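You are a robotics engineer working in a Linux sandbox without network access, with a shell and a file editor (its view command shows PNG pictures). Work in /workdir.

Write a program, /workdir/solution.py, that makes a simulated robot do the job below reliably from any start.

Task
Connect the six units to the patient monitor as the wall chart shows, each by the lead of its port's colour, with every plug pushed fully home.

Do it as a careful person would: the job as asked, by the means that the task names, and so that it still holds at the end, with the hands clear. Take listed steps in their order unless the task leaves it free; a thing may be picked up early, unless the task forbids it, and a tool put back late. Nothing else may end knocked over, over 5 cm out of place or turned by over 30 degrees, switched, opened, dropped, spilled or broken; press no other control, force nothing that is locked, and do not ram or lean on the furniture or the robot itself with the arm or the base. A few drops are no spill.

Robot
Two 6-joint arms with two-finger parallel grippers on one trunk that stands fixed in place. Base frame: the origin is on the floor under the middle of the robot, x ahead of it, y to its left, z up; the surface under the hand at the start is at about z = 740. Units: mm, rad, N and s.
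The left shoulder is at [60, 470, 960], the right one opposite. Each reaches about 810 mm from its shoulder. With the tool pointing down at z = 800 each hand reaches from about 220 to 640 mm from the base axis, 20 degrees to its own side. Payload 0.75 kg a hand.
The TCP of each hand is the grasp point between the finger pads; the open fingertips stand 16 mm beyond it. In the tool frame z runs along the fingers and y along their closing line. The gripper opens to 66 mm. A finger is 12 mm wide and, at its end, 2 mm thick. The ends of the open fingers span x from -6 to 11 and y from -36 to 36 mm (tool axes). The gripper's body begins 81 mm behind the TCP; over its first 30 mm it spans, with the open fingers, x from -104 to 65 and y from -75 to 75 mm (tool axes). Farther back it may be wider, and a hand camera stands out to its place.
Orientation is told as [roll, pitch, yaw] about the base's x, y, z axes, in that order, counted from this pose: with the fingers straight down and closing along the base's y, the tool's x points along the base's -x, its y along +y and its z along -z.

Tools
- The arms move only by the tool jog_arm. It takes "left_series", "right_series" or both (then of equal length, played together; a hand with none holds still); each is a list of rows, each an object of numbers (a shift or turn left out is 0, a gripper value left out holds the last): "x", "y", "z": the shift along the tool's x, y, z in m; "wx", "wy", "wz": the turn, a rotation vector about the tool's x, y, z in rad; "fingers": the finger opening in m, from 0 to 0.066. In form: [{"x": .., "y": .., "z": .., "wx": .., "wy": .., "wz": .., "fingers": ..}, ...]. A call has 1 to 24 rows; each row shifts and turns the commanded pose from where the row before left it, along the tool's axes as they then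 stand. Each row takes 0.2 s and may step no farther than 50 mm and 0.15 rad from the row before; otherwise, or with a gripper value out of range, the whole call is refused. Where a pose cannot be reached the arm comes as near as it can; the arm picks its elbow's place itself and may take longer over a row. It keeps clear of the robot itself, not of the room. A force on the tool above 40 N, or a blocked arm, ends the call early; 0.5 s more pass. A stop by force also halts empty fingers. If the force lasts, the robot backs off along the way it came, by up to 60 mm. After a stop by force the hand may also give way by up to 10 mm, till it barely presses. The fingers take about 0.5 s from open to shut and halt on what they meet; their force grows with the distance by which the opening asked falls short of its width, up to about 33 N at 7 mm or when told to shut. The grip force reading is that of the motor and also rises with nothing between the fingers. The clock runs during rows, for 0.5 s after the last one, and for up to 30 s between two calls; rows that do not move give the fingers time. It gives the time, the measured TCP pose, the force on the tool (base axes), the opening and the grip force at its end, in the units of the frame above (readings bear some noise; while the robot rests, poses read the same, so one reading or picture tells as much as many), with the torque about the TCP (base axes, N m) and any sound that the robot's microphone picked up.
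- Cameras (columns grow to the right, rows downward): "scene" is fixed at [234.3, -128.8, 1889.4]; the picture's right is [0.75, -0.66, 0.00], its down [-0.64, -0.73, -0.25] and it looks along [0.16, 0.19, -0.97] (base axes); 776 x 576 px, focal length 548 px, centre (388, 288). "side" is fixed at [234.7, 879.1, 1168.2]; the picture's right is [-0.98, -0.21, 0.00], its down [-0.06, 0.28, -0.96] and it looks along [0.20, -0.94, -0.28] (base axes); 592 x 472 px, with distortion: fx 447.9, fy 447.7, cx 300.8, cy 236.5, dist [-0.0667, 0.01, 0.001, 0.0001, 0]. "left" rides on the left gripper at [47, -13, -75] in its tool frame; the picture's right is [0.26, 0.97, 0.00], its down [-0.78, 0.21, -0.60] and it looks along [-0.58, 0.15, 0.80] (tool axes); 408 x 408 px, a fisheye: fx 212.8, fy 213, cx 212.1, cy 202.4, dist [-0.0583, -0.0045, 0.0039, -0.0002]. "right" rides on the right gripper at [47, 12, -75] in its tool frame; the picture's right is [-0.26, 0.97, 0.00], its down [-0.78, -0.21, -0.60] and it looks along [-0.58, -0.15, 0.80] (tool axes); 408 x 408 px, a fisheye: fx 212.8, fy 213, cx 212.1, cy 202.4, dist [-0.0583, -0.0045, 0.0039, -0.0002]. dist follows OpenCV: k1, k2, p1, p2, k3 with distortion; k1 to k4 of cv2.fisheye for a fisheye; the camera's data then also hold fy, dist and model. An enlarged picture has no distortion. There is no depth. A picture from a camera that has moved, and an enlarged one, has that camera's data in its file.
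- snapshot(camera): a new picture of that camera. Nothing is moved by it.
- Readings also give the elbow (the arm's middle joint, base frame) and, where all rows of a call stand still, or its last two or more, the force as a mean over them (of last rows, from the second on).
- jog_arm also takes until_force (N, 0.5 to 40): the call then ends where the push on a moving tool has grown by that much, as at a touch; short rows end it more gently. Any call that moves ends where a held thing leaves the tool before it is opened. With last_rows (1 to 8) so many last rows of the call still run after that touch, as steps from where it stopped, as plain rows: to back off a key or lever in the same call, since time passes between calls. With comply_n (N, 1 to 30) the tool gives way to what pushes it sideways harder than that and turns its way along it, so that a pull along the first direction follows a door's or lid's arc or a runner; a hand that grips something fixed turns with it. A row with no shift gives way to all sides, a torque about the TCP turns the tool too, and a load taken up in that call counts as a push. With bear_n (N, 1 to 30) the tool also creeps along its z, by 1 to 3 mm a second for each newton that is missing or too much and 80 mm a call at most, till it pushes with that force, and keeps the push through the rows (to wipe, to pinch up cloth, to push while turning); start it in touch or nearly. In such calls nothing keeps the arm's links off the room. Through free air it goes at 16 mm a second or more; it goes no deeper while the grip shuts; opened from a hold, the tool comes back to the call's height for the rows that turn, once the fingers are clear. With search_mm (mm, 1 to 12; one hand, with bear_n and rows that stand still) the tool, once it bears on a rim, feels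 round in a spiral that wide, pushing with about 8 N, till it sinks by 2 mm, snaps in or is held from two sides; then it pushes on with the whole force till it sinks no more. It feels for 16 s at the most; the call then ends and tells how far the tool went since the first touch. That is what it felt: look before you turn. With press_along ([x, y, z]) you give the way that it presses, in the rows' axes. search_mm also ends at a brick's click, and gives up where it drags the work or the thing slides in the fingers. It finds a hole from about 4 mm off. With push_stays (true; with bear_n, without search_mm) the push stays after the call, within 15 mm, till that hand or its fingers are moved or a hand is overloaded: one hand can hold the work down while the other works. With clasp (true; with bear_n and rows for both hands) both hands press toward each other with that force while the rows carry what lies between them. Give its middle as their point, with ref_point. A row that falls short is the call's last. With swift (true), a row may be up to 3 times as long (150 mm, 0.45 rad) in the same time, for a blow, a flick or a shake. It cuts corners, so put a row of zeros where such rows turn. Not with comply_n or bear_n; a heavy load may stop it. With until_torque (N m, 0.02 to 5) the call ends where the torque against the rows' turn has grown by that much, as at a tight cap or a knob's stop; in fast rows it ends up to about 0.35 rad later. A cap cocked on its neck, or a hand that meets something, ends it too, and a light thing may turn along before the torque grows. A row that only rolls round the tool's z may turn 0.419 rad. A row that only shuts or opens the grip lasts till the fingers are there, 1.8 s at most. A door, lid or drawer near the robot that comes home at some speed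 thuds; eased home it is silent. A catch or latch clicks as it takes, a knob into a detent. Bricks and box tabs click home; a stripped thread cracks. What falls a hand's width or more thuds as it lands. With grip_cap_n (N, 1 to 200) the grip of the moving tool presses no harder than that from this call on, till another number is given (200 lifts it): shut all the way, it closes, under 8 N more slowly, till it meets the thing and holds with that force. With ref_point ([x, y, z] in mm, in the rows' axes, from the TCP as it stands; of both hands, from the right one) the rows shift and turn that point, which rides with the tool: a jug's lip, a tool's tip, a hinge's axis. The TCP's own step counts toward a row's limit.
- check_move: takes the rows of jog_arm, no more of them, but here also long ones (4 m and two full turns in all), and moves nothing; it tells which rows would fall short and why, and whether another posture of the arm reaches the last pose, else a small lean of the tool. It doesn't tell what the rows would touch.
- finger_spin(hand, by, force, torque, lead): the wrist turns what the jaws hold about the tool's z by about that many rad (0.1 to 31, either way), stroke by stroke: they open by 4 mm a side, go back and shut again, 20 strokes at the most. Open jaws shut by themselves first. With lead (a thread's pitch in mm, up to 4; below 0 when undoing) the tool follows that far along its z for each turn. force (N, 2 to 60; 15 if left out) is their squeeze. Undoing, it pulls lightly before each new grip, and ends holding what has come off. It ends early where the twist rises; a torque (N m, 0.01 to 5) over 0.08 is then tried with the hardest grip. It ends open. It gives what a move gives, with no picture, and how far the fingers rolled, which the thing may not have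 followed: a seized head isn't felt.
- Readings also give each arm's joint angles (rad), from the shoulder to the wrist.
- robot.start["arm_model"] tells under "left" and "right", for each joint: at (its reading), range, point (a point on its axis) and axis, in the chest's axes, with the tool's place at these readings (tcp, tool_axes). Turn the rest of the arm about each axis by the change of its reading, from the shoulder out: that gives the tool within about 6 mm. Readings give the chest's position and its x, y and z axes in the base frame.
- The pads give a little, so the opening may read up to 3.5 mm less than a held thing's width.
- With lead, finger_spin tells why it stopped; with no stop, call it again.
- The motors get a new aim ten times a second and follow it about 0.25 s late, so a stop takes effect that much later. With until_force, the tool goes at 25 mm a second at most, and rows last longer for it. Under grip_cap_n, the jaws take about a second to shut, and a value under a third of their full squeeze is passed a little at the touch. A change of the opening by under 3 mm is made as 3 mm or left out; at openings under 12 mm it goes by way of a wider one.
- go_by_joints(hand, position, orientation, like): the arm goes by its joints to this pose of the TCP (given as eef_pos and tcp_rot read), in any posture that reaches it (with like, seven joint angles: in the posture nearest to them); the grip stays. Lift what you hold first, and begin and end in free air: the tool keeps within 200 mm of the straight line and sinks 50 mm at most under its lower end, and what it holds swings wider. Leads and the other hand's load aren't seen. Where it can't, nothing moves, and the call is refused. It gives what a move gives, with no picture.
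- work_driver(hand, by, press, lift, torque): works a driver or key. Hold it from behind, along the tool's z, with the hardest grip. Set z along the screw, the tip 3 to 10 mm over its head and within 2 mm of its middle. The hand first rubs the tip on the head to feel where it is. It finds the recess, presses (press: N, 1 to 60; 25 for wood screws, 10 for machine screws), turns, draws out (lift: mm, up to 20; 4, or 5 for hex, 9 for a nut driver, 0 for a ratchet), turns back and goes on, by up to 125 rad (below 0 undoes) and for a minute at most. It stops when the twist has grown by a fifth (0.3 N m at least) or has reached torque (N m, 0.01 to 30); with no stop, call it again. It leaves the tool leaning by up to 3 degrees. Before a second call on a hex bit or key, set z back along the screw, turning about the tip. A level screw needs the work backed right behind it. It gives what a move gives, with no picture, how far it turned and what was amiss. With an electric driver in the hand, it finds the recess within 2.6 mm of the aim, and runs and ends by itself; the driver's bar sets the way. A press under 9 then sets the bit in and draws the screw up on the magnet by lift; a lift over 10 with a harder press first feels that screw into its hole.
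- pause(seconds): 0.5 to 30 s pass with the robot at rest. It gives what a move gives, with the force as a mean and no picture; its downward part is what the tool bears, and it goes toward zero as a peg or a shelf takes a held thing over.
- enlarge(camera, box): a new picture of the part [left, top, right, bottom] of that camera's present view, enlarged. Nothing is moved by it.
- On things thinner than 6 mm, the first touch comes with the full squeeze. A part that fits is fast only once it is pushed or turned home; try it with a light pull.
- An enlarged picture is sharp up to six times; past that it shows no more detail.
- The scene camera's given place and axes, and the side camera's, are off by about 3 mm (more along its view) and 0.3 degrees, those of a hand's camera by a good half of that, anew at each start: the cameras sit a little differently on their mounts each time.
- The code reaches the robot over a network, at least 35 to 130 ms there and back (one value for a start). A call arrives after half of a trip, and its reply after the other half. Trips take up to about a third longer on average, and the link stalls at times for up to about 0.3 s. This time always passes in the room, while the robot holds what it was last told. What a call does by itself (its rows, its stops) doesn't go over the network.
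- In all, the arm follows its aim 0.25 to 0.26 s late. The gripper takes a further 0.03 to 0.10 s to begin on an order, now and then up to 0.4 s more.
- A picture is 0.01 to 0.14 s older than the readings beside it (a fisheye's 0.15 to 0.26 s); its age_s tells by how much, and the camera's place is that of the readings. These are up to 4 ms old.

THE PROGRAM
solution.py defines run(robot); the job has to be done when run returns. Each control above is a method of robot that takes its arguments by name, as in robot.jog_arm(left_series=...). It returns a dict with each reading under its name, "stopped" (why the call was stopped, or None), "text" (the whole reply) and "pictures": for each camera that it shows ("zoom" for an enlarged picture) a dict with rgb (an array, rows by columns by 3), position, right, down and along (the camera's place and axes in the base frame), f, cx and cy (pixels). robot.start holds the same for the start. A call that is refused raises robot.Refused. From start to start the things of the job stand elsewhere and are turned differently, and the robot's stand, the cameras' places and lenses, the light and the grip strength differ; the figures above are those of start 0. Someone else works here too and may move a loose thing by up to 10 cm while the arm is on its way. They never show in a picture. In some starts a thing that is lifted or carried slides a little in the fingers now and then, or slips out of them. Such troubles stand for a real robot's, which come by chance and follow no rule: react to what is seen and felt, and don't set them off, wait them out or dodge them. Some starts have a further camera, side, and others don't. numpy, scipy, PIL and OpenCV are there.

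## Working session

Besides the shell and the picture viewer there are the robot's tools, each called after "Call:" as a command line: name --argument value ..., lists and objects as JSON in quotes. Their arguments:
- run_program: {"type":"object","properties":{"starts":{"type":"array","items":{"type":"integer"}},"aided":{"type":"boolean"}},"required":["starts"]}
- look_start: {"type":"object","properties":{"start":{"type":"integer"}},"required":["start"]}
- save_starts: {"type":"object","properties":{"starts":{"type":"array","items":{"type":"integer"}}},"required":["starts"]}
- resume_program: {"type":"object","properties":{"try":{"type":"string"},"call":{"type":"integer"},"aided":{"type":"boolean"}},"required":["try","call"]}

Start 0 reads:
time: 0.0
left_eef_pos: [300.5, 186.8, 1104.5]
left_tcp_rot: [0.01, 0.01, -0.004]
left_ft_force: [0.3, -0.1, -0.3]
left_ft_torque: [0.07, 0.0, -0.02]
left_grip_width: 65.9
left_gripper_force: 0.1
left_joint angles: [0.866, 0.063, 0.0, 1.344, 0.002, 1.749, 0.862]
left_elbow: [111.1, 409.9, 1256.0]
right_eef_pos: [279.9, -70.4, 1103.5]
right_tcp_rot: [-0.014, 0.009, 0.005]
right_ft_force: [0.2, 0.3, 0.1]
right_ft_torque: [-0.02, -0.05, -0.02]
right_grip_width: 65.9
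right_gripper_force: 0.1
right_joint angles: [1.066, 0.408, 0.0, 0.852, 0.002, 1.897, 1.061]
right_elbow: [143.9, -318.0, 1211.8]
chest position: [-0.1, 0.0, 960.0]
chest axes: [[1.0, -0.0004, 0.0], [0.0004, 1.0, 0.0], [0.0, 0.0, 1.0]]
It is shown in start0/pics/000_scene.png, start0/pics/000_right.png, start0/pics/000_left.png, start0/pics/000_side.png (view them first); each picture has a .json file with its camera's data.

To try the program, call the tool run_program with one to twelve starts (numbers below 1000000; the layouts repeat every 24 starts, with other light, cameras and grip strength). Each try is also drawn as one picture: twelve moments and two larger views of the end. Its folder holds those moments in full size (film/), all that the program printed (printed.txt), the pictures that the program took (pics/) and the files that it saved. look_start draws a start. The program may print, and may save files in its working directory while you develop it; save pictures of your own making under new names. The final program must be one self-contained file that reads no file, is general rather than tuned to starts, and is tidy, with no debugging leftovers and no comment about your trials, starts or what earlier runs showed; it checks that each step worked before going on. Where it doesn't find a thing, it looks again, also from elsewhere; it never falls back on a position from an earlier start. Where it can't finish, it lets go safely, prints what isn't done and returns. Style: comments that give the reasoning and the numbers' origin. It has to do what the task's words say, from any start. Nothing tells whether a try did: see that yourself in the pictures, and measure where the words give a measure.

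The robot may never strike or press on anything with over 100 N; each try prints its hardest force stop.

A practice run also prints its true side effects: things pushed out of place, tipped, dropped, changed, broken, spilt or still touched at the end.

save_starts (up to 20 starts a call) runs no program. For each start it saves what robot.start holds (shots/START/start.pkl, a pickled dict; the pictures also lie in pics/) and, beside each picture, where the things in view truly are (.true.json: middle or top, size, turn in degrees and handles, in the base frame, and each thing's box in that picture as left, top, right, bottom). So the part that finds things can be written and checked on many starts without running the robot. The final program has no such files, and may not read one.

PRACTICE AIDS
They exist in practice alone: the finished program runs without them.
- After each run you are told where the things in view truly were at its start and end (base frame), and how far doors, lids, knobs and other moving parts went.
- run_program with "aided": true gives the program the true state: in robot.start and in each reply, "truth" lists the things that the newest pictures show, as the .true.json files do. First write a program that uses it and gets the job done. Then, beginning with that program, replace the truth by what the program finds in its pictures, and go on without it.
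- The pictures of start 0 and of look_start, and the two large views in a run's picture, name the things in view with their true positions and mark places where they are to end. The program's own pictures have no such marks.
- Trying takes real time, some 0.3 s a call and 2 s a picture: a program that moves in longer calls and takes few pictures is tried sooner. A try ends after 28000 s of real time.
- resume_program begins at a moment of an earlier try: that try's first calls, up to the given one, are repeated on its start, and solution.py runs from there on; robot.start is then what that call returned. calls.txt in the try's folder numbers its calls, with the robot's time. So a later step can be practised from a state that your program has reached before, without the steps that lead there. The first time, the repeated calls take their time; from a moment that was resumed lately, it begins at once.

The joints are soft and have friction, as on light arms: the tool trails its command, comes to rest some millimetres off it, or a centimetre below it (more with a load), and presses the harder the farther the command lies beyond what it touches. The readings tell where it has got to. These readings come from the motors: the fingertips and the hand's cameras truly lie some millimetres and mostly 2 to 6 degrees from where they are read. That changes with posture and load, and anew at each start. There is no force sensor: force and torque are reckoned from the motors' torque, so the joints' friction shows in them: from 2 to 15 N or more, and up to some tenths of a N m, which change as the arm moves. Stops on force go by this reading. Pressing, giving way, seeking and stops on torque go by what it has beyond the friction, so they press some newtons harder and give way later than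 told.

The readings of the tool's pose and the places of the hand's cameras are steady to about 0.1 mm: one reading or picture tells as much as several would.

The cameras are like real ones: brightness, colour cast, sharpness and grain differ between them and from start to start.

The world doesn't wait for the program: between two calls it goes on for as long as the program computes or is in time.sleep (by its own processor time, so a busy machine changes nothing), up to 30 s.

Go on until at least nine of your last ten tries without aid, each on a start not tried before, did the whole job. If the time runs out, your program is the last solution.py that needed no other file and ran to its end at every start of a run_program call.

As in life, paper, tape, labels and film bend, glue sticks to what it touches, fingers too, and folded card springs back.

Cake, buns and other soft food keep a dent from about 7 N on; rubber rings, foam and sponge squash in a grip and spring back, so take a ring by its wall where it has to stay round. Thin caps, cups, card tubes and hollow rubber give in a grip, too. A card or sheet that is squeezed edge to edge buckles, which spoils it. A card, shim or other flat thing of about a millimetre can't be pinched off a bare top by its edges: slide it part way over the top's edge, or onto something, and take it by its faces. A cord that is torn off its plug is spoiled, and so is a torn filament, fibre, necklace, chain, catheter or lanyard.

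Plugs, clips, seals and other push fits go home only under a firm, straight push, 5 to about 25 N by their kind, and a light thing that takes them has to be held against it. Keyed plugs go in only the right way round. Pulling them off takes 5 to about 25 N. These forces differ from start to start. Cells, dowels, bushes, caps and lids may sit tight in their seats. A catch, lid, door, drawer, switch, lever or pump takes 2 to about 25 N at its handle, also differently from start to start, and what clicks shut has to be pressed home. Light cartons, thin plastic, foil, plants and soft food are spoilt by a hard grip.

```bash
cd /workdir; ls -laR . | head -50; nproc; free -g; python3 -V; python3 -c "import numpy, scipy, cv2, PIL; print(numpy.__version__, scipy.__version__, cv2.__version__, PIL.__version__)"; for f in start0/pics/*.json; do echo $f; cat $f; echo; done
```

```text
.:
total 16
drwxr-xr-x  4 agent agent 4096 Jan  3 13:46 .
drwxr-xr-x 22 root  root  4096 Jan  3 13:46 ..
drwxr-xr-x  2 agent agent 4096 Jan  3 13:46 pics
drwxr-xr-x  3 agent agent 4096 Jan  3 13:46 start0

./pics:
total 8
drwxr-xr-x 2 agent agent 4096 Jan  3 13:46 .
drwxr-xr-x 4 agent agent 4096 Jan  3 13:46 ..

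./start0:
total 12
drwxr-xr-x 3 agent agent 4096 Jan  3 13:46 .
drwxr-xr-x 4 agent agent 4096 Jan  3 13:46 ..
drwxr-xr-x 2 agent agent 4096 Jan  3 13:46 pics

./start0/pics:
total 1520
drwxr-xr-x 2 agent agent   4096 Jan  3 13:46 .
drwxr-xr-x 3 agent agent   4096 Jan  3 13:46 ..
-rw-r--r-- 1 agent agent    274 Jan  1  1970 000_left.json
-rw-r--r-- 1 agent agent 264710 Jan  1  1970 000_left.png
-rw-r--r-- 1 agent agent    274 Jan  1  1970 000_right.json
-rw-r--r-- 1 agent agent 206852 Jan  1  1970 000_right.png
-rw-r--r-- 1 agent agent    196 Jan  1  1970 000_scene.json
-rw-r--r-- 1 agent agent 688598 Jan  1  1970 000_scene.png
-rw-r--r-- 1 agent agent    271 Jan  1  1970 000_side.json
-rw-r--r-- 1 agent agent 361562 Jan  1  1970 000_side.png
2
               total        used        free      shared  buff/cache   available
Mem:               3           0           3           0           0           3
Swap:              0           0           0
Python 3.13.15
2.3.5 1.16.1 4.12.0 12.3.0
start0/pics/000_left.json
{"position": [253.4, 173.6, 1178.6], "right": [-0.2531, 0.9674, 0.0133], "down": [0.7819, 0.1965, 0.5917], "along": [0.5697, 0.1601, -0.8061], "f": 212.8, "cx": 212.1, "cy": 202.4, "fy": 213.0, "dist": [-0.0583, -0.0045, 0.0039, -0.0002], "model": "fisheye", "age_s": 0.218}
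start0/pics/000_right.json
{"position": [233.2, -57.0, 1179.1], "right": [0.2502, 0.968, -0.0148], "down": [0.7819, -0.1931, 0.5928], "along": [0.571, -0.1599, -0.8052], "f": 212.8, "cx": 212.1, "cy": 202.4, "fy": 213.0, "dist": [-0.0583, -0.0045, 0.0039, -0.0002], "model": "fisheye", "age_s": 0.238}
start0/pics/000_scene.json
{"position": [234.3, -128.8, 1889.4], "right": [0.7504, -0.661, 0.0], "down": [-0.6401, -0.7267, -0.2493], "along": [0.1648, 0.1871, -0.9684], "f": 547.6, "cx": 388.0, "cy": 288.0, "age_s": 0.041}
start0/pics/000_side.json
{"position": [234.7, 879.1, 1168.2], "right": [-0.9782, -0.2077, 0.0], "down": [-0.059, 0.2781, -0.9587], "along": [0.1991, -0.9378, -0.2843], "f": 447.9, "cx": 300.8, "cy": 236.5, "fy": 447.7, "dist": [-0.0667, 0.01, 0.001, 0.0001, 0], "model": "radial", "age_s": 0.047}
```

View /workdir/start0/pics/000_scene.png

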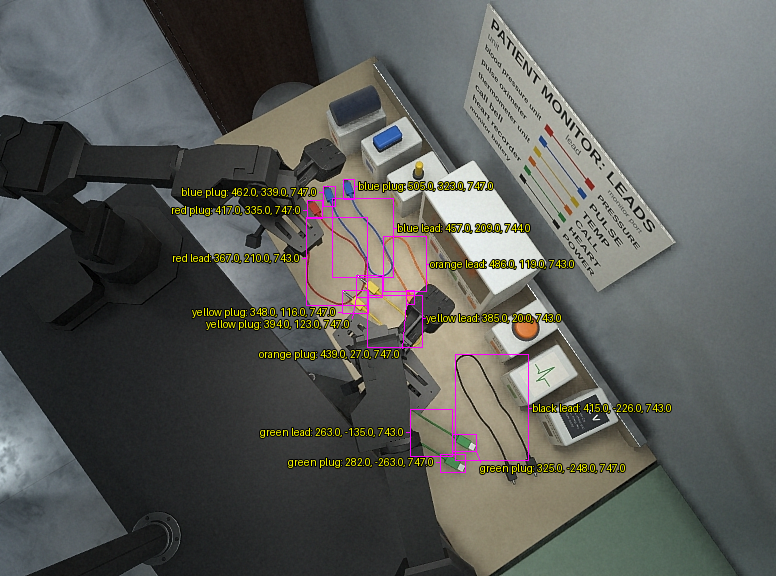

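View /workdir/start0/pics/000_right.png

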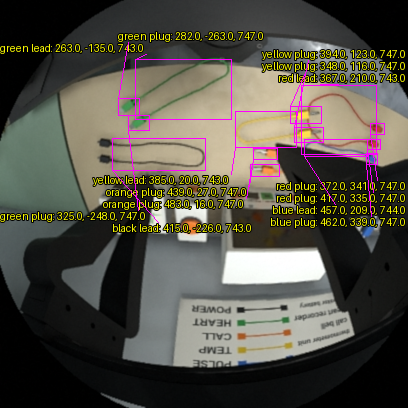

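View /workdir/start0/pics/000_left.png

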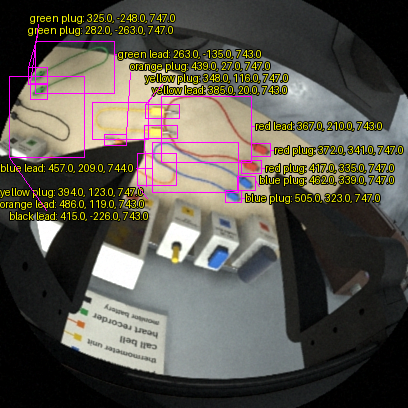

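View /workdir/start0/pics/000_side.png

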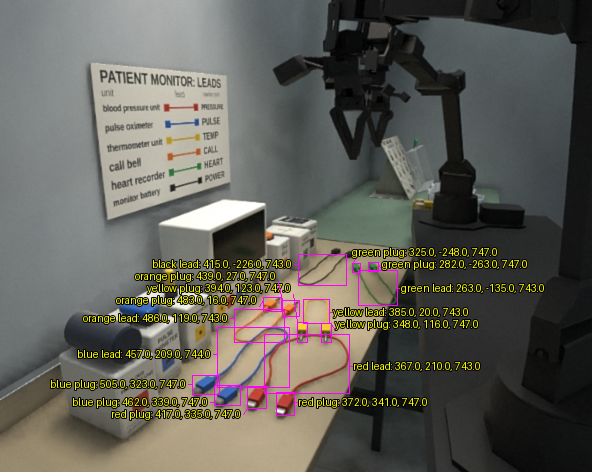

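Call:
save_starts --starts '[0,1,2,3,4,5,6,7,8,9,10,11]'

```text
shots/0: start.pkl, pics/000_scene.true.json, pics/000_right.true.json, pics/000_left.true.json, pics/000_side.true.json
shots/1: start.pkl, pics/000_scene.true.json, pics/000_right.true.json, pics/000_left.true.json, pics/000_side.true.json
shots/2: start.pkl, pics/000_scene.true.json, pics/000_right.true.json, pics/000_left.true.json, pics/000_side.true.json
shots/3: start.pkl, pics/000_scene.true.json, pics/000_right.true.json, pics/000_left.true.json, pics/000_side.true.json
shots/4: start.pkl, pics/000_scene.true.json, pics/000_right.true.json, pics/000_left.true.json, pics/000_side.true.json
shots/5: start.pkl, pics/000_scene.true.json, pics/000_right.true.json, pics/000_left.true.json, pics/000_side.true.json
shots/6: start.pkl, pics/000_scene.true.json, pics/000_right.true.json, pics/000_left.true.json, pics/000_side.true.json
shots/7: start.pkl, pics/000_scene.true.json, pics/000_right.true.json, pics/000_left.true.json, pics/000_side.true.json
shots/8: start.pkl, pics/000_scene.true.json, pics/000_right.true.json, pics/000_left.true.json, pics/000_side.true.json
shots/9: start.pkl, pics/000_scene.true.json, pics/000_right.true.json, pics/000_left.true.json, pics/000_side.true.json
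shots/10: start.pkl, pics/000_scene.true.json, pics/000_right.true.json, pics/000_left.true.json, pics/000_side.true.json
shots/11: start.pkl, pics/000_scene.true.json, pics/000_right.true.json, pics/000_left.true.json, pics/000_side.true.json
```

Call:
look_start --start 1

```text
time: 0.0
left_eef_pos: [301.8, 183.7, 1104.7]
left_tcp_rot: [0.009, 0.01, -0.002]
left_ft_force: [1.0, 0.4, 0.5]
left_ft_torque: [-0.02, -0.02, 0.04]
left_grip_width: 66.0
left_gripper_force: 0.1
left_joint angles: [0.867, 0.075, 0.0, 1.33, 0.002, 1.751, 0.866]
left_elbow: [112.9, 407.9, 1254.9]
right_eef_pos: [283.3, -53.4, 1103.5]
right_tcp_rot: [-0.014, 0.007, 0.005]
right_ft_force: [-0.3, -0.9, 0.2]
right_ft_torque: [0.0, -0.02, 0.0]
right_grip_width: 66.0
right_gripper_force: 0.1
right_joint angles: [1.079, 0.499, 0.0, 0.702, 0.0, 1.957, 1.073]
right_elbow: [153.1, -297.1, 1194.9]
chest position: [0.2, -0.0, 960.1]
chest axes: [[1.0, 0.0002, 0.0], [-0.0002, 1.0, 0.0], [0.0, 0.0, 1.0]]
pictures: runs/002_start1/pics/000_scene.png, runs/002_start1/pics/000_right.png, runs/002_start1/pics/000_left.png, runs/002_start1/pics/000_side.png
```

```bash
cd /workdir; ls -R shots/0; cat shots/0/pics/000_scene.true.json; echo; python3 -c "
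import pickle
s=pickle.load(open('shots/0/start.pkl','rb'))
def show(d,ind=0):
    for k,v in d.items():
        if isinstance(v,dict):
            print(' '*ind,k,':'); show(v,ind+2)
        elif hasattr(v,'shape'): print(' '*ind,k,v.shape,v.dtype, v if v.size<20 else '')
        else: print(' '*ind,k,repr(v)[:1500])
show(s)
"
```

```text
shots/0:
pics
start.pkl

shots/0/pics:
000_left.json
000_left.png
000_left.true.json
000_right.json
000_right.png
000_right.true.json
000_scene.json
000_scene.png
000_scene.true.json
000_side.json
000_side.png
000_side.true.json
{"time_s": 0.0, "things": [{"name": "red lead", "centre": [367.0, 210.0, 743.0], "corners": [[369.0, 319.0, 747.0], [318.0, 136.0, 742.0], [395.0, 139.0, 742.0], [414.0, 313.0, 747.0]], "top_z": 747.0, "box": [306, 217, 367, 305]}, {"name": "red plug", "centre": [372.0, 341.0, 747.0], "size": [18.0, 14.0, 49.0], "yaw": -7.0, "tilt": 90, "foot_top_z": [740.0, 754.0]}, {"name": "red plug", "centre": [417.0, 335.0, 747.0], "size": [18.0, 14.0, 49.0], "yaw": -7.0, "tilt": 90, "foot_top_z": [740.0, 754.0], "box": [307, 200, 322, 218]}, {"name": "blue lead", "centre": [457.0, 209.0, 744.0], "corners": [[454.0, 318.0, 747.0], [424.0, 127.0, 743.0], [459.0, 121.0, 746.0], [497.0, 302.0, 747.0]], "top_z": 747.0, "box": [332, 198, 393, 277]}, {"name": "blue plug", "centre": [462.0, 339.0, 747.0], "size": [18.0, 14.0, 49.0], "yaw": -21.0, "tilt": 90, "foot_top_z": [740.0, 754.0], "box": [323, 186, 335, 206]}, {"name": "blue plug", "centre": [505.0, 323.0, 747.0], "size": [18.0, 14.0, 49.0], "yaw": -21.0, "tilt": 90, "foot_top_z": [740.0, 754.0], "box": [343, 179, 354, 199]}, {"name": "yellow lead", "centre": [385.0, 20.0, 743.0], "corners": [[353.0, 84.0, 747.0], [375.0, -34.0, 742.0], [407.0, -32.0, 742.0], [399.0, 90.0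, 747.0]], "top_z": 747.0, "box": [367, 295, 422, 347]}, {"name": "yellow plug", "centre": [348.0, 116.0, 747.0], "size": [18.0, 14.0, 70.0], "yaw": 8.0, "tilt": 90, "foot_top_z": [740.0, 754.0], "box": [342, 290, 368, 313]}, {"name": "yellow plug", "centre": [394.0, 123.0, 747.0], "size": [18.0, 14.0, 70.0], "yaw": 8.0, "tilt": 90, "foot_top_z": [740.0, 754.0], "box": [356, 275, 382, 297]}, {"name": "orange lead", "centre": [486.0, 119.0, 743.0], "corners": [[447.0, 59.0, 747.0], [491.0, 48.0, 747.0], [515.0, 165.0, 742.0], [482.0, 172.0, 742.0]], "top_z": 747.0, "box": [383, 236, 426, 291]}, {"name": "orange plug", "centre": [439.0, 27.0, 747.0], "size": [18.0, 14.0, 70.0], "yaw": 166.0, "tilt": 90, "foot_top_z": [740.0, 754.0], "box": [406, 290, 414, 304]}, {"name": "orange plug", "centre": [483.0, 16.0, 747.0], "size": [18.0, 14.0, 70.0], "yaw": 166.0, "tilt": 90, "foot_top_z": [740.0, 754.0]}, {"name": "green lead", "centre": [263.0, -135.0, 743.0], "corners": [[222.0, -56.0, 742.0], [274.0, -240.0, 747.0], [318.0, -225.0, 747.0], [248.0, -43.0, 742.0]], "top_z": 747.0, "box": [410, 409, 452, 456]}, {"name": "green plug", "centre": [282.0, -263.0, 747.0], "size": [18.0, 14.0, 53.0], "yaw": -161.0, "tilt": 90, "foot_top_z": [740.0, 754.0], "box": [440, 454, 465, 472]}, {"name": "green plug", "centre": [325.0, -248.0, 747.0], "size": [18.0, 14.0, 53.0], "yaw": -161.0, "tilt": 90, "foot_top_z": [740.0, 754.0], "box": [452, 434, 476, 451]}, {"name": "black lead", "centre": [415.0, -226.0, 743.0], "corners": [[364.0, -331.0, 747.0], [406.0, -349.0, 747.0], [455.0, -129.0, 742.0], [423.0, -123.0, 742.0]], "top_z": 747.0, "box": [455, 354, 528, 460]}]}
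 stopped None
 text 'time: 0.0\nleft_eef_pos: [300.5, 186.8, 1104.5]\nleft_tcp_rot: [0.01, 0.01, -0.004]\nleft_ft_force: [0.3, -0.1, -0.3]\nleft_ft_torque: [0.07, 0.0, -0.02]\nleft_grip_width: 65.9\nleft_gripper_force: 0.1\nleft_joint angles: [0.866, 0.063, 0.0, 1.344, 0.002, 1.749, 0.862]\nleft_elbow: [111.1, 409.9, 1256.0]\nright_eef_pos: [279.9, -70.4, 1103.5]\nright_tcp_rot: [-0.014, 0.009, 0.005]\nright_ft_force: [0.2, 0.3, 0.1]\nright_ft_torque: [-0.02, -0.05, -0.02]\nright_grip_width: 65.9\nright_gripper_force: 0.1\nright_joint angles: [1.066, 0.408, 0.0, 0.852, 0.002, 1.897, 1.061]\nright_elbow: [143.9, -318.0, 1211.8]\nchest position: [-0.1, 0.0, 960.0]\nchest axes: [[1.0, -0.0004, 0.0], [0.0004, 1.0, 0.0], [0.0, 0.0, 1.0]]'
 time 0.0
 left_eef_pos [300.5, 186.8, 1104.5]
 left_tcp_rot [0.01, 0.01, -0.004]
 left_ft_force [0.3, -0.1, -0.3]
 left_ft_torque [0.07, 0.0, -0.02]
 left_grip_width 65.9
 left_gripper_force 0.1
 left_joint angles [0.866, 0.063, 0.0, 1.344, 0.002, 1.749, 0.862]
 left_elbow [111.1, 409.9, 1256.0]
 right_eef_pos [279.9, -70.4, 1103.5]
 right_tcp_rot [-0.014, 0.009, 0.005]
 right_ft_force [0.2, 0.3, 0.1]
 right_ft_torque [-0.02, -0.05, -0.02]
 right_grip_width 65.9
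 right_gripper_force 0.1
 right_joint angles [1.066, 0.408, 0.0, 0.852, 0.002, 1.897, 1.061]
 right_elbow [143.9, -318.0, 1211.8]
 chest position [-0.1, 0.0, 960.0]
 chest axes [[1.0, -0.0004, 0.0], [0.0004, 1.0, 0.0], [0.0, 0.0, 1.0]]
 pictures :
   scene :
     position (3,) float64 [ 234.3 -128.8 1889.4]
     right (3,) float64 [ 0.7504 -0.661   0.    ]
     down (3,) float64 [-0.6401 -0.7267 -0.2493]
     along (3,) float64 [ 0.1648  0.1871 -0.9684]
     f 547.6
     cx 388.0
     cy 288.0
     age_s 0.041
     rgb (576, 776, 3) uint8 
   right :
     position (3,) float64 [ 233.2  -57.  1179.1]
     right (3,) float64 [ 0.2502  0.968  -0.0148]
     down (3,) float64 [ 0.7819 -0.1931  0.5928]
     along (3,) float64 [ 0.571  -0.1599 -0.8052]
     f 212.8
     cx 212.1
     cy 202.4
     fy 213.0
     dist (4,) float64 [-0.0583 -0.0045  0.0039 -0.0002]
     model 'fisheye'
     age_s 0.238
     rgb (408, 408, 3) uint8 
   left :
     position (3,) float64 [ 253.4  173.6 1178.6]
     right (3,) float64 [-0.2531  0.9674  0.0133]
     down (3,) float64 [0.7819 0.1965 0.5917]
     along (3,) float64 [ 0.5697  0.1601 -0.8061]
     f 212.8
     cx 212.1
     cy 202.4
     fy 213.0
     dist (4,) float64 [-0.0583 -0.0045  0.0039 -0.0002]
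     model 'fisheye'
     age_s 0.218
     rgb (408, 408, 3) uint8 
   side :
     position (3,) float64 [ 234.7  879.1 1168.2]
     right (3,) float64 [-0.9782 -0.2077  0.    ]
     down (3,) float64 [-0.059   0.2781 -0.9587]
     along (3,) float64 [ 0.1991 -0.9378 -0.2843]
     f 447.9
     cx 300.8
     cy 236.5
     fy 447.7
     dist (5,) float64 [-0.0667  0.01    0.001   0.0001  0.    ]
     model 'radial'
     age_s 0.047
     rgb (472, 592, 3) uint8 
 arm_model :
   left :
     at [0.86621, 0.06353, 0.0, 1.34478, 0.00157, 1.74882, 0.86254]
     range [[-3.05433, 3.05433], [-1.81514, 1.22173], [0.0, 0.0], [0.03491, 3.10669], [-3.05433, 3.05433], [-1.8326, 2.19911], [-3.05433, 3.05433]]
     point [[60.0, 470.0, -48.1], [60.0, 470.0, 0.0], [60.0, 470.0, 0.0], [110.8, 410.2, 295.6], [238.7, 259.8, 327.9], [302.6, 184.6, 344.1], [301.4, 185.8, 239.4]]
     axis [[0.0, 0.0, -1.0], [0.7618, 0.6478, 0.0], [0.0, 0.0, 0.0], [0.7618, 0.6478, 0.0], [-0.6392, 0.7518, -0.1617], [0.762, 0.6476, -0.0015], [0.0112, -0.0109, 0.9999]]
     slides [False, False, False, False, False, False, False]
     tcp [300.5, 186.8, 144.4]
     tool_axes [[-0.9999, 0.003, 0.0104], [0.0031, 0.9999, 0.0108], [-0.0104, 0.0109, -0.9999]]
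   right :
     at [1.06709, 0.40823, 0.0, 0.85259, 0.00227, 1.89752, 1.06116]
     range [[-3.05433, 3.05433], [-1.81514, 1.22173], [0.0, 0.0], [0.03491, 3.10669], [-3.05433, 3.05433], [-1.8326, 2.19911], [-3.05433, 3.05433]]
     point [[60.0, -470.0, -48.0], [60.0, -470.0, 0.0], [60.0, -470.0, 0.0], [143.9, -317.8, 251.7], [235.8, -151.0, 312.7], [281.8, -67.6, 343.2], [280.7, -69.0, 238.5]]
     axis [[0.0, 0.0, 1.0], [-0.8758, 0.4827, 0.0], [0.0, 0.0, 0.0], [-0.8758, 0.4827, 0.0], [0.4597, 0.8341, 0.305], [-0.8761, 0.4821, 0.0022], [-0.01, -0.0137, -0.9999]]
     slides [False, False, False, False, False, False, False]
     tcp [279.9, -70.3, 143.5]
     tool_axes [[-0.9999, -0.0057, 0.0093], [-0.0059, 0.9999, -0.0136], [-0.0092, -0.0137, -0.9999]]
```

View /workdir/runs/002_start1/pics/000_scene.png

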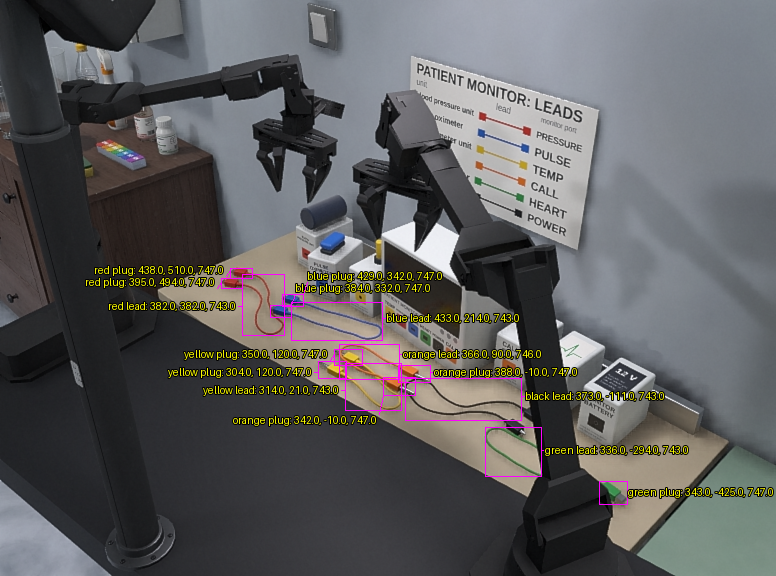

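View /workdir/runs/002_start1/pics/000_side.png

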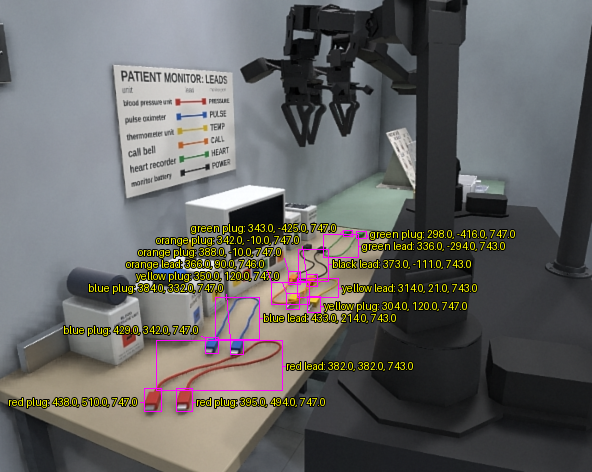

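Call:
save_starts --starts '[12,13,14,15,16,17,18,19,20,21,22,23]'

```text
shots/12: start.pkl, pics/000_scene.true.json, pics/000_right.true.json, pics/000_left.true.json, pics/000_side.true.json
shots/13: start.pkl, pics/000_scene.true.json, pics/000_right.true.json, pics/000_left.true.json, pics/000_side.true.json
shots/14: start.pkl, pics/000_scene.true.json, pics/000_right.true.json, pics/000_left.true.json, pics/000_side.true.json
shots/15: start.pkl, pics/000_scene.true.json, pics/000_right.true.json, pics/000_left.true.json, pics/000_side.true.json
shots/16: start.pkl, pics/000_scene.true.json, pics/000_right.true.json, pics/000_left.true.json, pics/000_side.true.json
shots/17: start.pkl, pics/000_scene.true.json, pics/000_right.true.json, pics/000_left.true.json, pics/000_side.true.json
shots/18: start.pkl, pics/000_scene.true.json, pics/000_right.true.json, pics/000_left.true.json, pics/000_side.true.json
shots/19: start.pkl, pics/000_scene.true.json, pics/000_right.true.json, pics/000_left.true.json, pics/000_side.true.json
shots/20: start.pkl, pics/000_scene.true.json, pics/000_right.true.json, pics/000_left.true.json, pics/000_side.true.json
shots/21: start.pkl, pics/000_scene.true.json, pics/000_right.true.json, pics/000_left.true.json, pics/000_side.true.json
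shots/22: start.pkl, pics/000_scene.true.json, pics/000_right.true.json, pics/000_left.true.json, pics/000_side.true.json
shots/23: start.pkl, pics/000_scene.true.json, pics/000_right.true.json, pics/000_left.true.json, pics/000_side.true.json
```

```bash
cd /workdir; mkdir -p v; cat > mont.py <<'E'
import sys, numpy as np, cv2
def mont(ims, cols, out, w=None):
    if w: ims=[cv2.resize(i,(w,int(i.shape[0]*w/i.shape[1])),interpolation=cv2.INTER_AREA if w<i.shape[1] else cv2.INTER_CUBIC) for i in ims]
    H=max(i.shape[0] for i in ims); W=max(i.shape[1] for i in ims)
    rows=(len(ims)+cols-1)//cols
    M=np.zeros((rows*H,cols*W,3),np.uint8)
    for k,i in enumerate(ims):
        M[k//cols*H:k//cols*H+i.shape[0],k%cols*W:k%cols*W+i.shape[1]]=i
    cv2.imwrite(out,M)
if __name__=='__main__':
    out,cols,w=sys.argv[1],int(sys.argv[2]),int(sys.argv[3])
    mont([cv2.imread(f) for f in sys.argv[4:]],cols,out,w or None)
E
python3 mont.py v/a.png 3 640 shots/{0,1,2,3,4,5,6,7,8,9,10,11}/pics/000_scene.png
```

```text
(no output)
```

View /workdir/v/a.png

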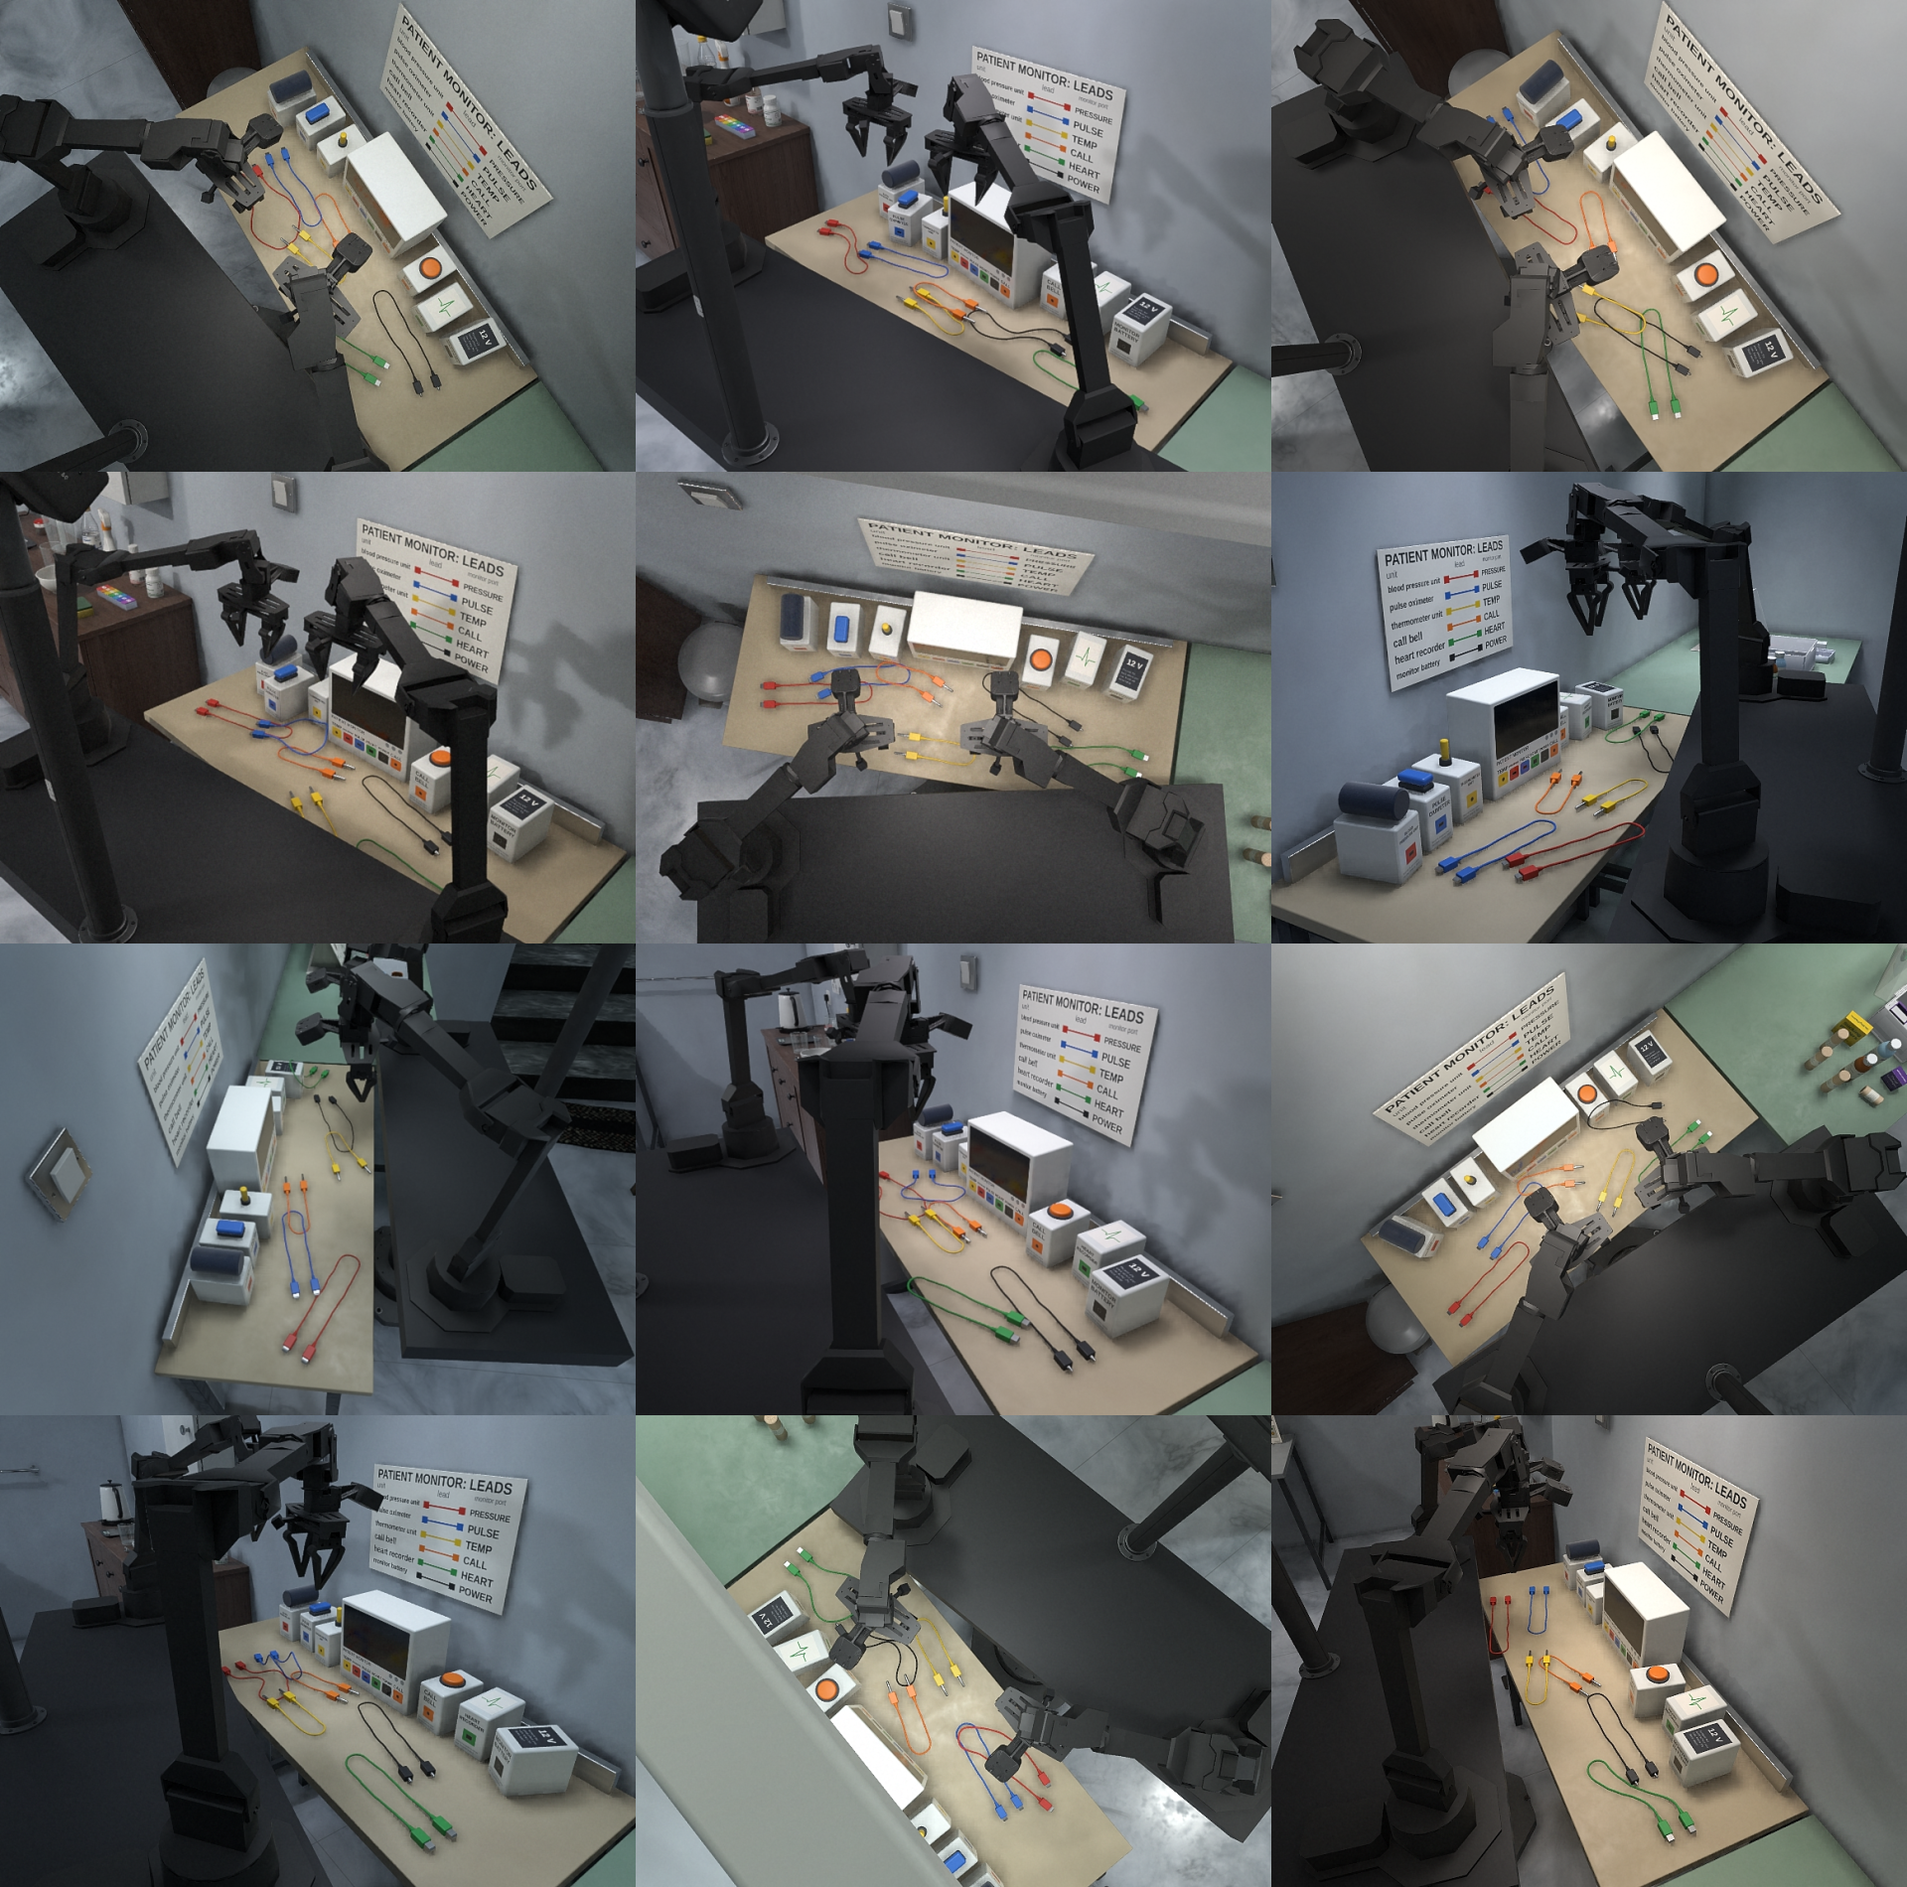

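```bash
cd /workdir; python3 mont.py v/a.png 3 640 shots/{12,13,14,15,16,17,18,19,20,21,22,23}/pics/000_scene.png; python3 - <<'E'
import json,glob,pickle
names=set()
for s in range(24):
    P={}
    for f in glob.glob(f'shots/{s}/pics/*.true.json'):
        for t in json.load(open(f))['things']:
            names.add(t['name'])
            if 'plug' in t['name']: P[(t['name'],tuple(t['centre']))]=t
    st=pickle.load(open(f'shots/{s}/start.pkl','rb'))
    print(s, st['chest position'], st['pictures']['scene']['position'], ' '.join(f"{k[0][:3]}({k[1][0]:.0f},{k[1][1]:.0f},{k[1][2]:.0f};{t['yaw']:.0f})" for k,t in sorted(P.items())))
print(names)
E
```

```text
0 [-0.1, 0.0, 960.0] [ 234.3 -128.8 1889.4] blu(462,339,747;-21) blu(505,323,747;-21) gre(282,-263,747;-161) gre(325,-248,747;-161) ora(439,27,747;166) ora(483,16,747;166) red(372,341,747;-7) red(417,335,747;-7) yel(348,116,747;8) yel(394,123,747;8)
1 [0.2, -0.0, 960.1] [-562.3 -689.7 1684.6] blu(384,332,747;12) blu(429,342,747;12) gre(298,-416,747;168) gre(343,-425,747;168) ora(342,-10,747;180) ora(388,-10,747;179) red(395,494,747;21) red(438,510,747;21) yel(304,120,747;0) yel(350,120,747;0)
2 [-0.2, -0.0, 960.1] [ 295.2 -188.3 1928.3] blu(304,372,747;4) blu(350,375,747;4) gre(343,-418,747;163) gre(390,-437,747;165) ora(383,-45,747;168) ora(428,-54,747;168) red(221,225,747;27) red(262,246,747;27) yel(279,-154,747;47) yel(326,-105,747;37)
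3 [0.2, -0.1, 960.0] [-506.9 -671.8 1680.4] blu(409,266,747;25) blu(451,285,747;25) gre(212,-360,747;171) gre(258,-367,747;171) ora(398,28,747;-171) ora(443,35,747;-171) red(392,451,747;11) red(437,460,747;11) yel(277,34,747;-30) yel(317,11,747;-30)
4 [0.1, 0.1, 959.9] [ 230.1   10.8 2336.2] blu(429,323,747;22) blu(472,341,747;22) gre(210,-418,747;154) gre(251,-438,747;154) ora(406,63,747;143) ora(443,36,747;143) red(407,459,747;0) red(453,458,747;0) yel(271,123,747;-11) yel(316,114,747;-11)
5 [0.2, 0.0, 959.9] [  27.1 1207.3 1337.5] blu(458,384,747;-25) blu(499,365,747;-25) gre(284,-446,747;160) gre(327,-462,747;160) ora(388,-13,747;-178) ora(434,-11,747;-178) red(362,353,747;-40) red(397,323,747;-40) yel(297,106,747;-23) yel(339,88,747;-23)
6 [-0.2, 0.1, 960.0] [ 335.4  899.8 1645.7] blu(356,439,747;14) blu(401,449,747;14) gre(357,-374,747;155) gre(398,-394,747;155) ora(401,136,747;-172) ora(447,146,747;-170) red(360,591,747;-27) red(401,569,747;-27) yel(233,62,747;33) yel(310,89,747;15)
7 [0.0, 0.0, 959.9] [   1.8 -758.4 1357.7] blu(450,303,747;-24) blu(492,285,747;-24) gre(350,-300,747;-151) gre(387,-279,747;-153) ora(425,-8,747;-174) ora(470,-4,747;-174) red(326,326,747;17) red(370,339,747;17) yel(352,102,747;7) yel(398,107,747;7)
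8 [0.1, -0.0, 960.0] [ 263.3   92.9 1951.2] blu(372,321,747;20) blu(415,337,747;20) gre(324,-345,747;-171) gre(370,-337,747;-171) ora(419,41,747;152) ora(459,20,747;152) red(263,481,747;14) red(308,492,747;14) yel(299,-28,747;36) yel(336,-1,747;36)
9 [0.1, -0.0, 959.9] [  18.7 -857.1 1317.5] blu(312,239,747;0) blu(358,239,747;0) gre(366,-450,747;-172) gre(412,-443,747;-172) ora(421,-27,747;-154) ora(462,-7,747;-154) red(212,201,747;16) red(256,213,747;16) yel(274,14,747;14) yel(319,25,747;14)
10 [0.2, -0.0, 960.1] [ 342.7  -93.8 2297.4] blu(430,170,747;-18) blu(472,158,747;-20) gre(298,-596,747;178) gre(344,-598,747;178) ora(384,-195,747;150) ora(424,-218,747;150) red(347,187,747;-17) red(392,227,747;-1) yel(287,-127,747;-23) yel(329,-145,747;-22)
11 [0.0, -0.1, 960.1] [ 207.3 -901.1 1545.6] blu(339,335,747;-11) blu(384,325,747;-11) gre(453,-536,747;-173) gre(499,-530,747;-173) ora(381,-140,747;-146) ora(419,-114,747;-146) red(211,305,747;-7) red(256,299,747;-7) yel(280,3,747;-11) yel(325,-6,747;-11)
12 [-0.0, -0.0, 960.1] [-159.2  327.  1638.6] blu(322,290,747;-26) blu(368,272,747;-19) gre(342,-363,747;180) gre(388,-363,747;180) ora(399,9,747;-166) ora(443,21,747;-166) red(221,284,747;23) red(262,308,747;20) yel(254,19,747;14) yel(299,30,747;14)
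13 [-0.2, 0.1, 960.0] [ 261.8 -420.8 1881.7] blu(344,330,747;-25) blu(385,311,747;-25) gre(484,-443,747;154) gre(526,-464,747;154) ora(420,-60,747;174) ora(466,-64,747;174) red(263,257,747;-10) red(308,249,747;-10) yel(288,-40,747;-7) yel(334,-45,747;-7)
14 [0.1, 0.0, 959.8] [ 286.4  158.8 1930.9] blu(384,343,747;20) blu(427,359,747;20) gre(362,-308,747;-153) gre(403,-310,747;-171) ora(438,-106,747;-162) ora(482,-92,747;-162) red(248,398,747;-9) red(294,390,747;-9) yel(318,-28,747;-5) yel(384,-47,747;-12)
15 [-0.1, -0.1, 959.9] [ 282.1  -79.6 1962.7] blu(472,440,747;-37) blu(509,412,747;-37) gre(297,-215,747;163) gre(341,-229,747;163) ora(389,-36,747;173) ora(435,-42,747;173) red(519,521,747;25) red(561,540,747;25) yel(347,142,747;-14) yel(392,131,747;-14)
16 [-0.2, 0.1, 960.0] [ 509.5  141.5 2315.1] blu(312,331,747;39) blu(348,360,747;39) gre(275,-240,747;-156) gre(317,-222,747;-156) ora(396,0,747;-170) ora(442,8,747;-170) red(286,511,747;-19) red(329,496,747;-19) yel(266,20,747;20) yel(309,35,747;20)
17 [0.1, -0.0, 959.9] [  26.5   54.1 1983.1] blu(473,149,747;-10) blu(519,142,747;-10) gre(352,-582,747;144) gre(390,-609,747;144) ora(413,-73,747;166) ora(457,-84,747;166) red(456,377,747;-27) red(497,356,747;-27) yel(274,-155,747;19) yel(318,-140,747;19)
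18 [0.0, -0.0, 960.1] [ 289.3 -175.9 1945. ] blu(388,387,747;13) blu(432,397,747;13) gre(308,-221,747;151) gre(348,-244,747;151) ora(403,143,747;155) ora(445,124,747;155) red(329,516,747;-9) red(375,509,747;-9) yel(298,61,747;19) yel(342,76,747;19)
19 [0.1, -0.1, 959.9] [ 255.  -237.4 1979. ] blu(391,405,747;-2) blu(437,404,747;-2) gre(313,-311,747;-161) gre(357,-296,747;-161) ora(427,144,747;170) ora(473,136,747;170) red(367,579,747;2) red(413,581,747;2) yel(304,143,747;2) yel(350,144,747;2)
20 [-0.2, 0.0, 960.1] [-286.7 1060.5 1386.7] blu(485,267,747;-30) blu(525,244,747;-30) gre(292,-535,747;172) gre(338,-541,747;172) ora(370,-93,747;143) ora(407,-121,747;143) red(485,393,747;-22) red(528,376,747;-22) yel(284,0,747;-8) yel(330,-7,747;-8)
21 [0.2, 0.1, 960.0] [-186.5  366.7 1541.4] blu(374,288,747;1) blu(420,288,747;1) gre(361,-429,747;-154) gre(403,-409,747;-154) ora(416,-70,747;-165) ora(460,-58,747;-165) red(247,263,747;5) red(292,267,747;5) yel(302,37,747;-3) yel(348,34,747;-3)
22 [0.1, 0.1, 960.2] [ 314.6 -103.7 1910.6] blu(319,533,747;12) blu(364,543,747;12) gre(357,-142,747;-178) gre(403,-140,747;-178) ora(430,166,747;-149) ora(471,188,747;-148) red(253,376,747;37) red(290,401,747;33) yel(317,208,747;-8) yel(363,201,747;-8)
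23 [-0.1, 0.1, 960.0] [-187.8 -709.8 1863.4] blu(279,476,747;16) blu(323,489,747;16) gre(381,-305,747;-155) gre(423,-286,747;-155) ora(392,119,747;-133) ora(424,153,747;-133) red(309,555,747;13) red(354,565,747;13) yel(285,99,747;10) yel(330,107,747;10)
{'blue lead', 'yellow plug', 'orange plug', 'red lead', 'black lead', 'yellow lead', 'orange lead', 'green lead', 'red plug', 'blue plug', 'green plug'}
```

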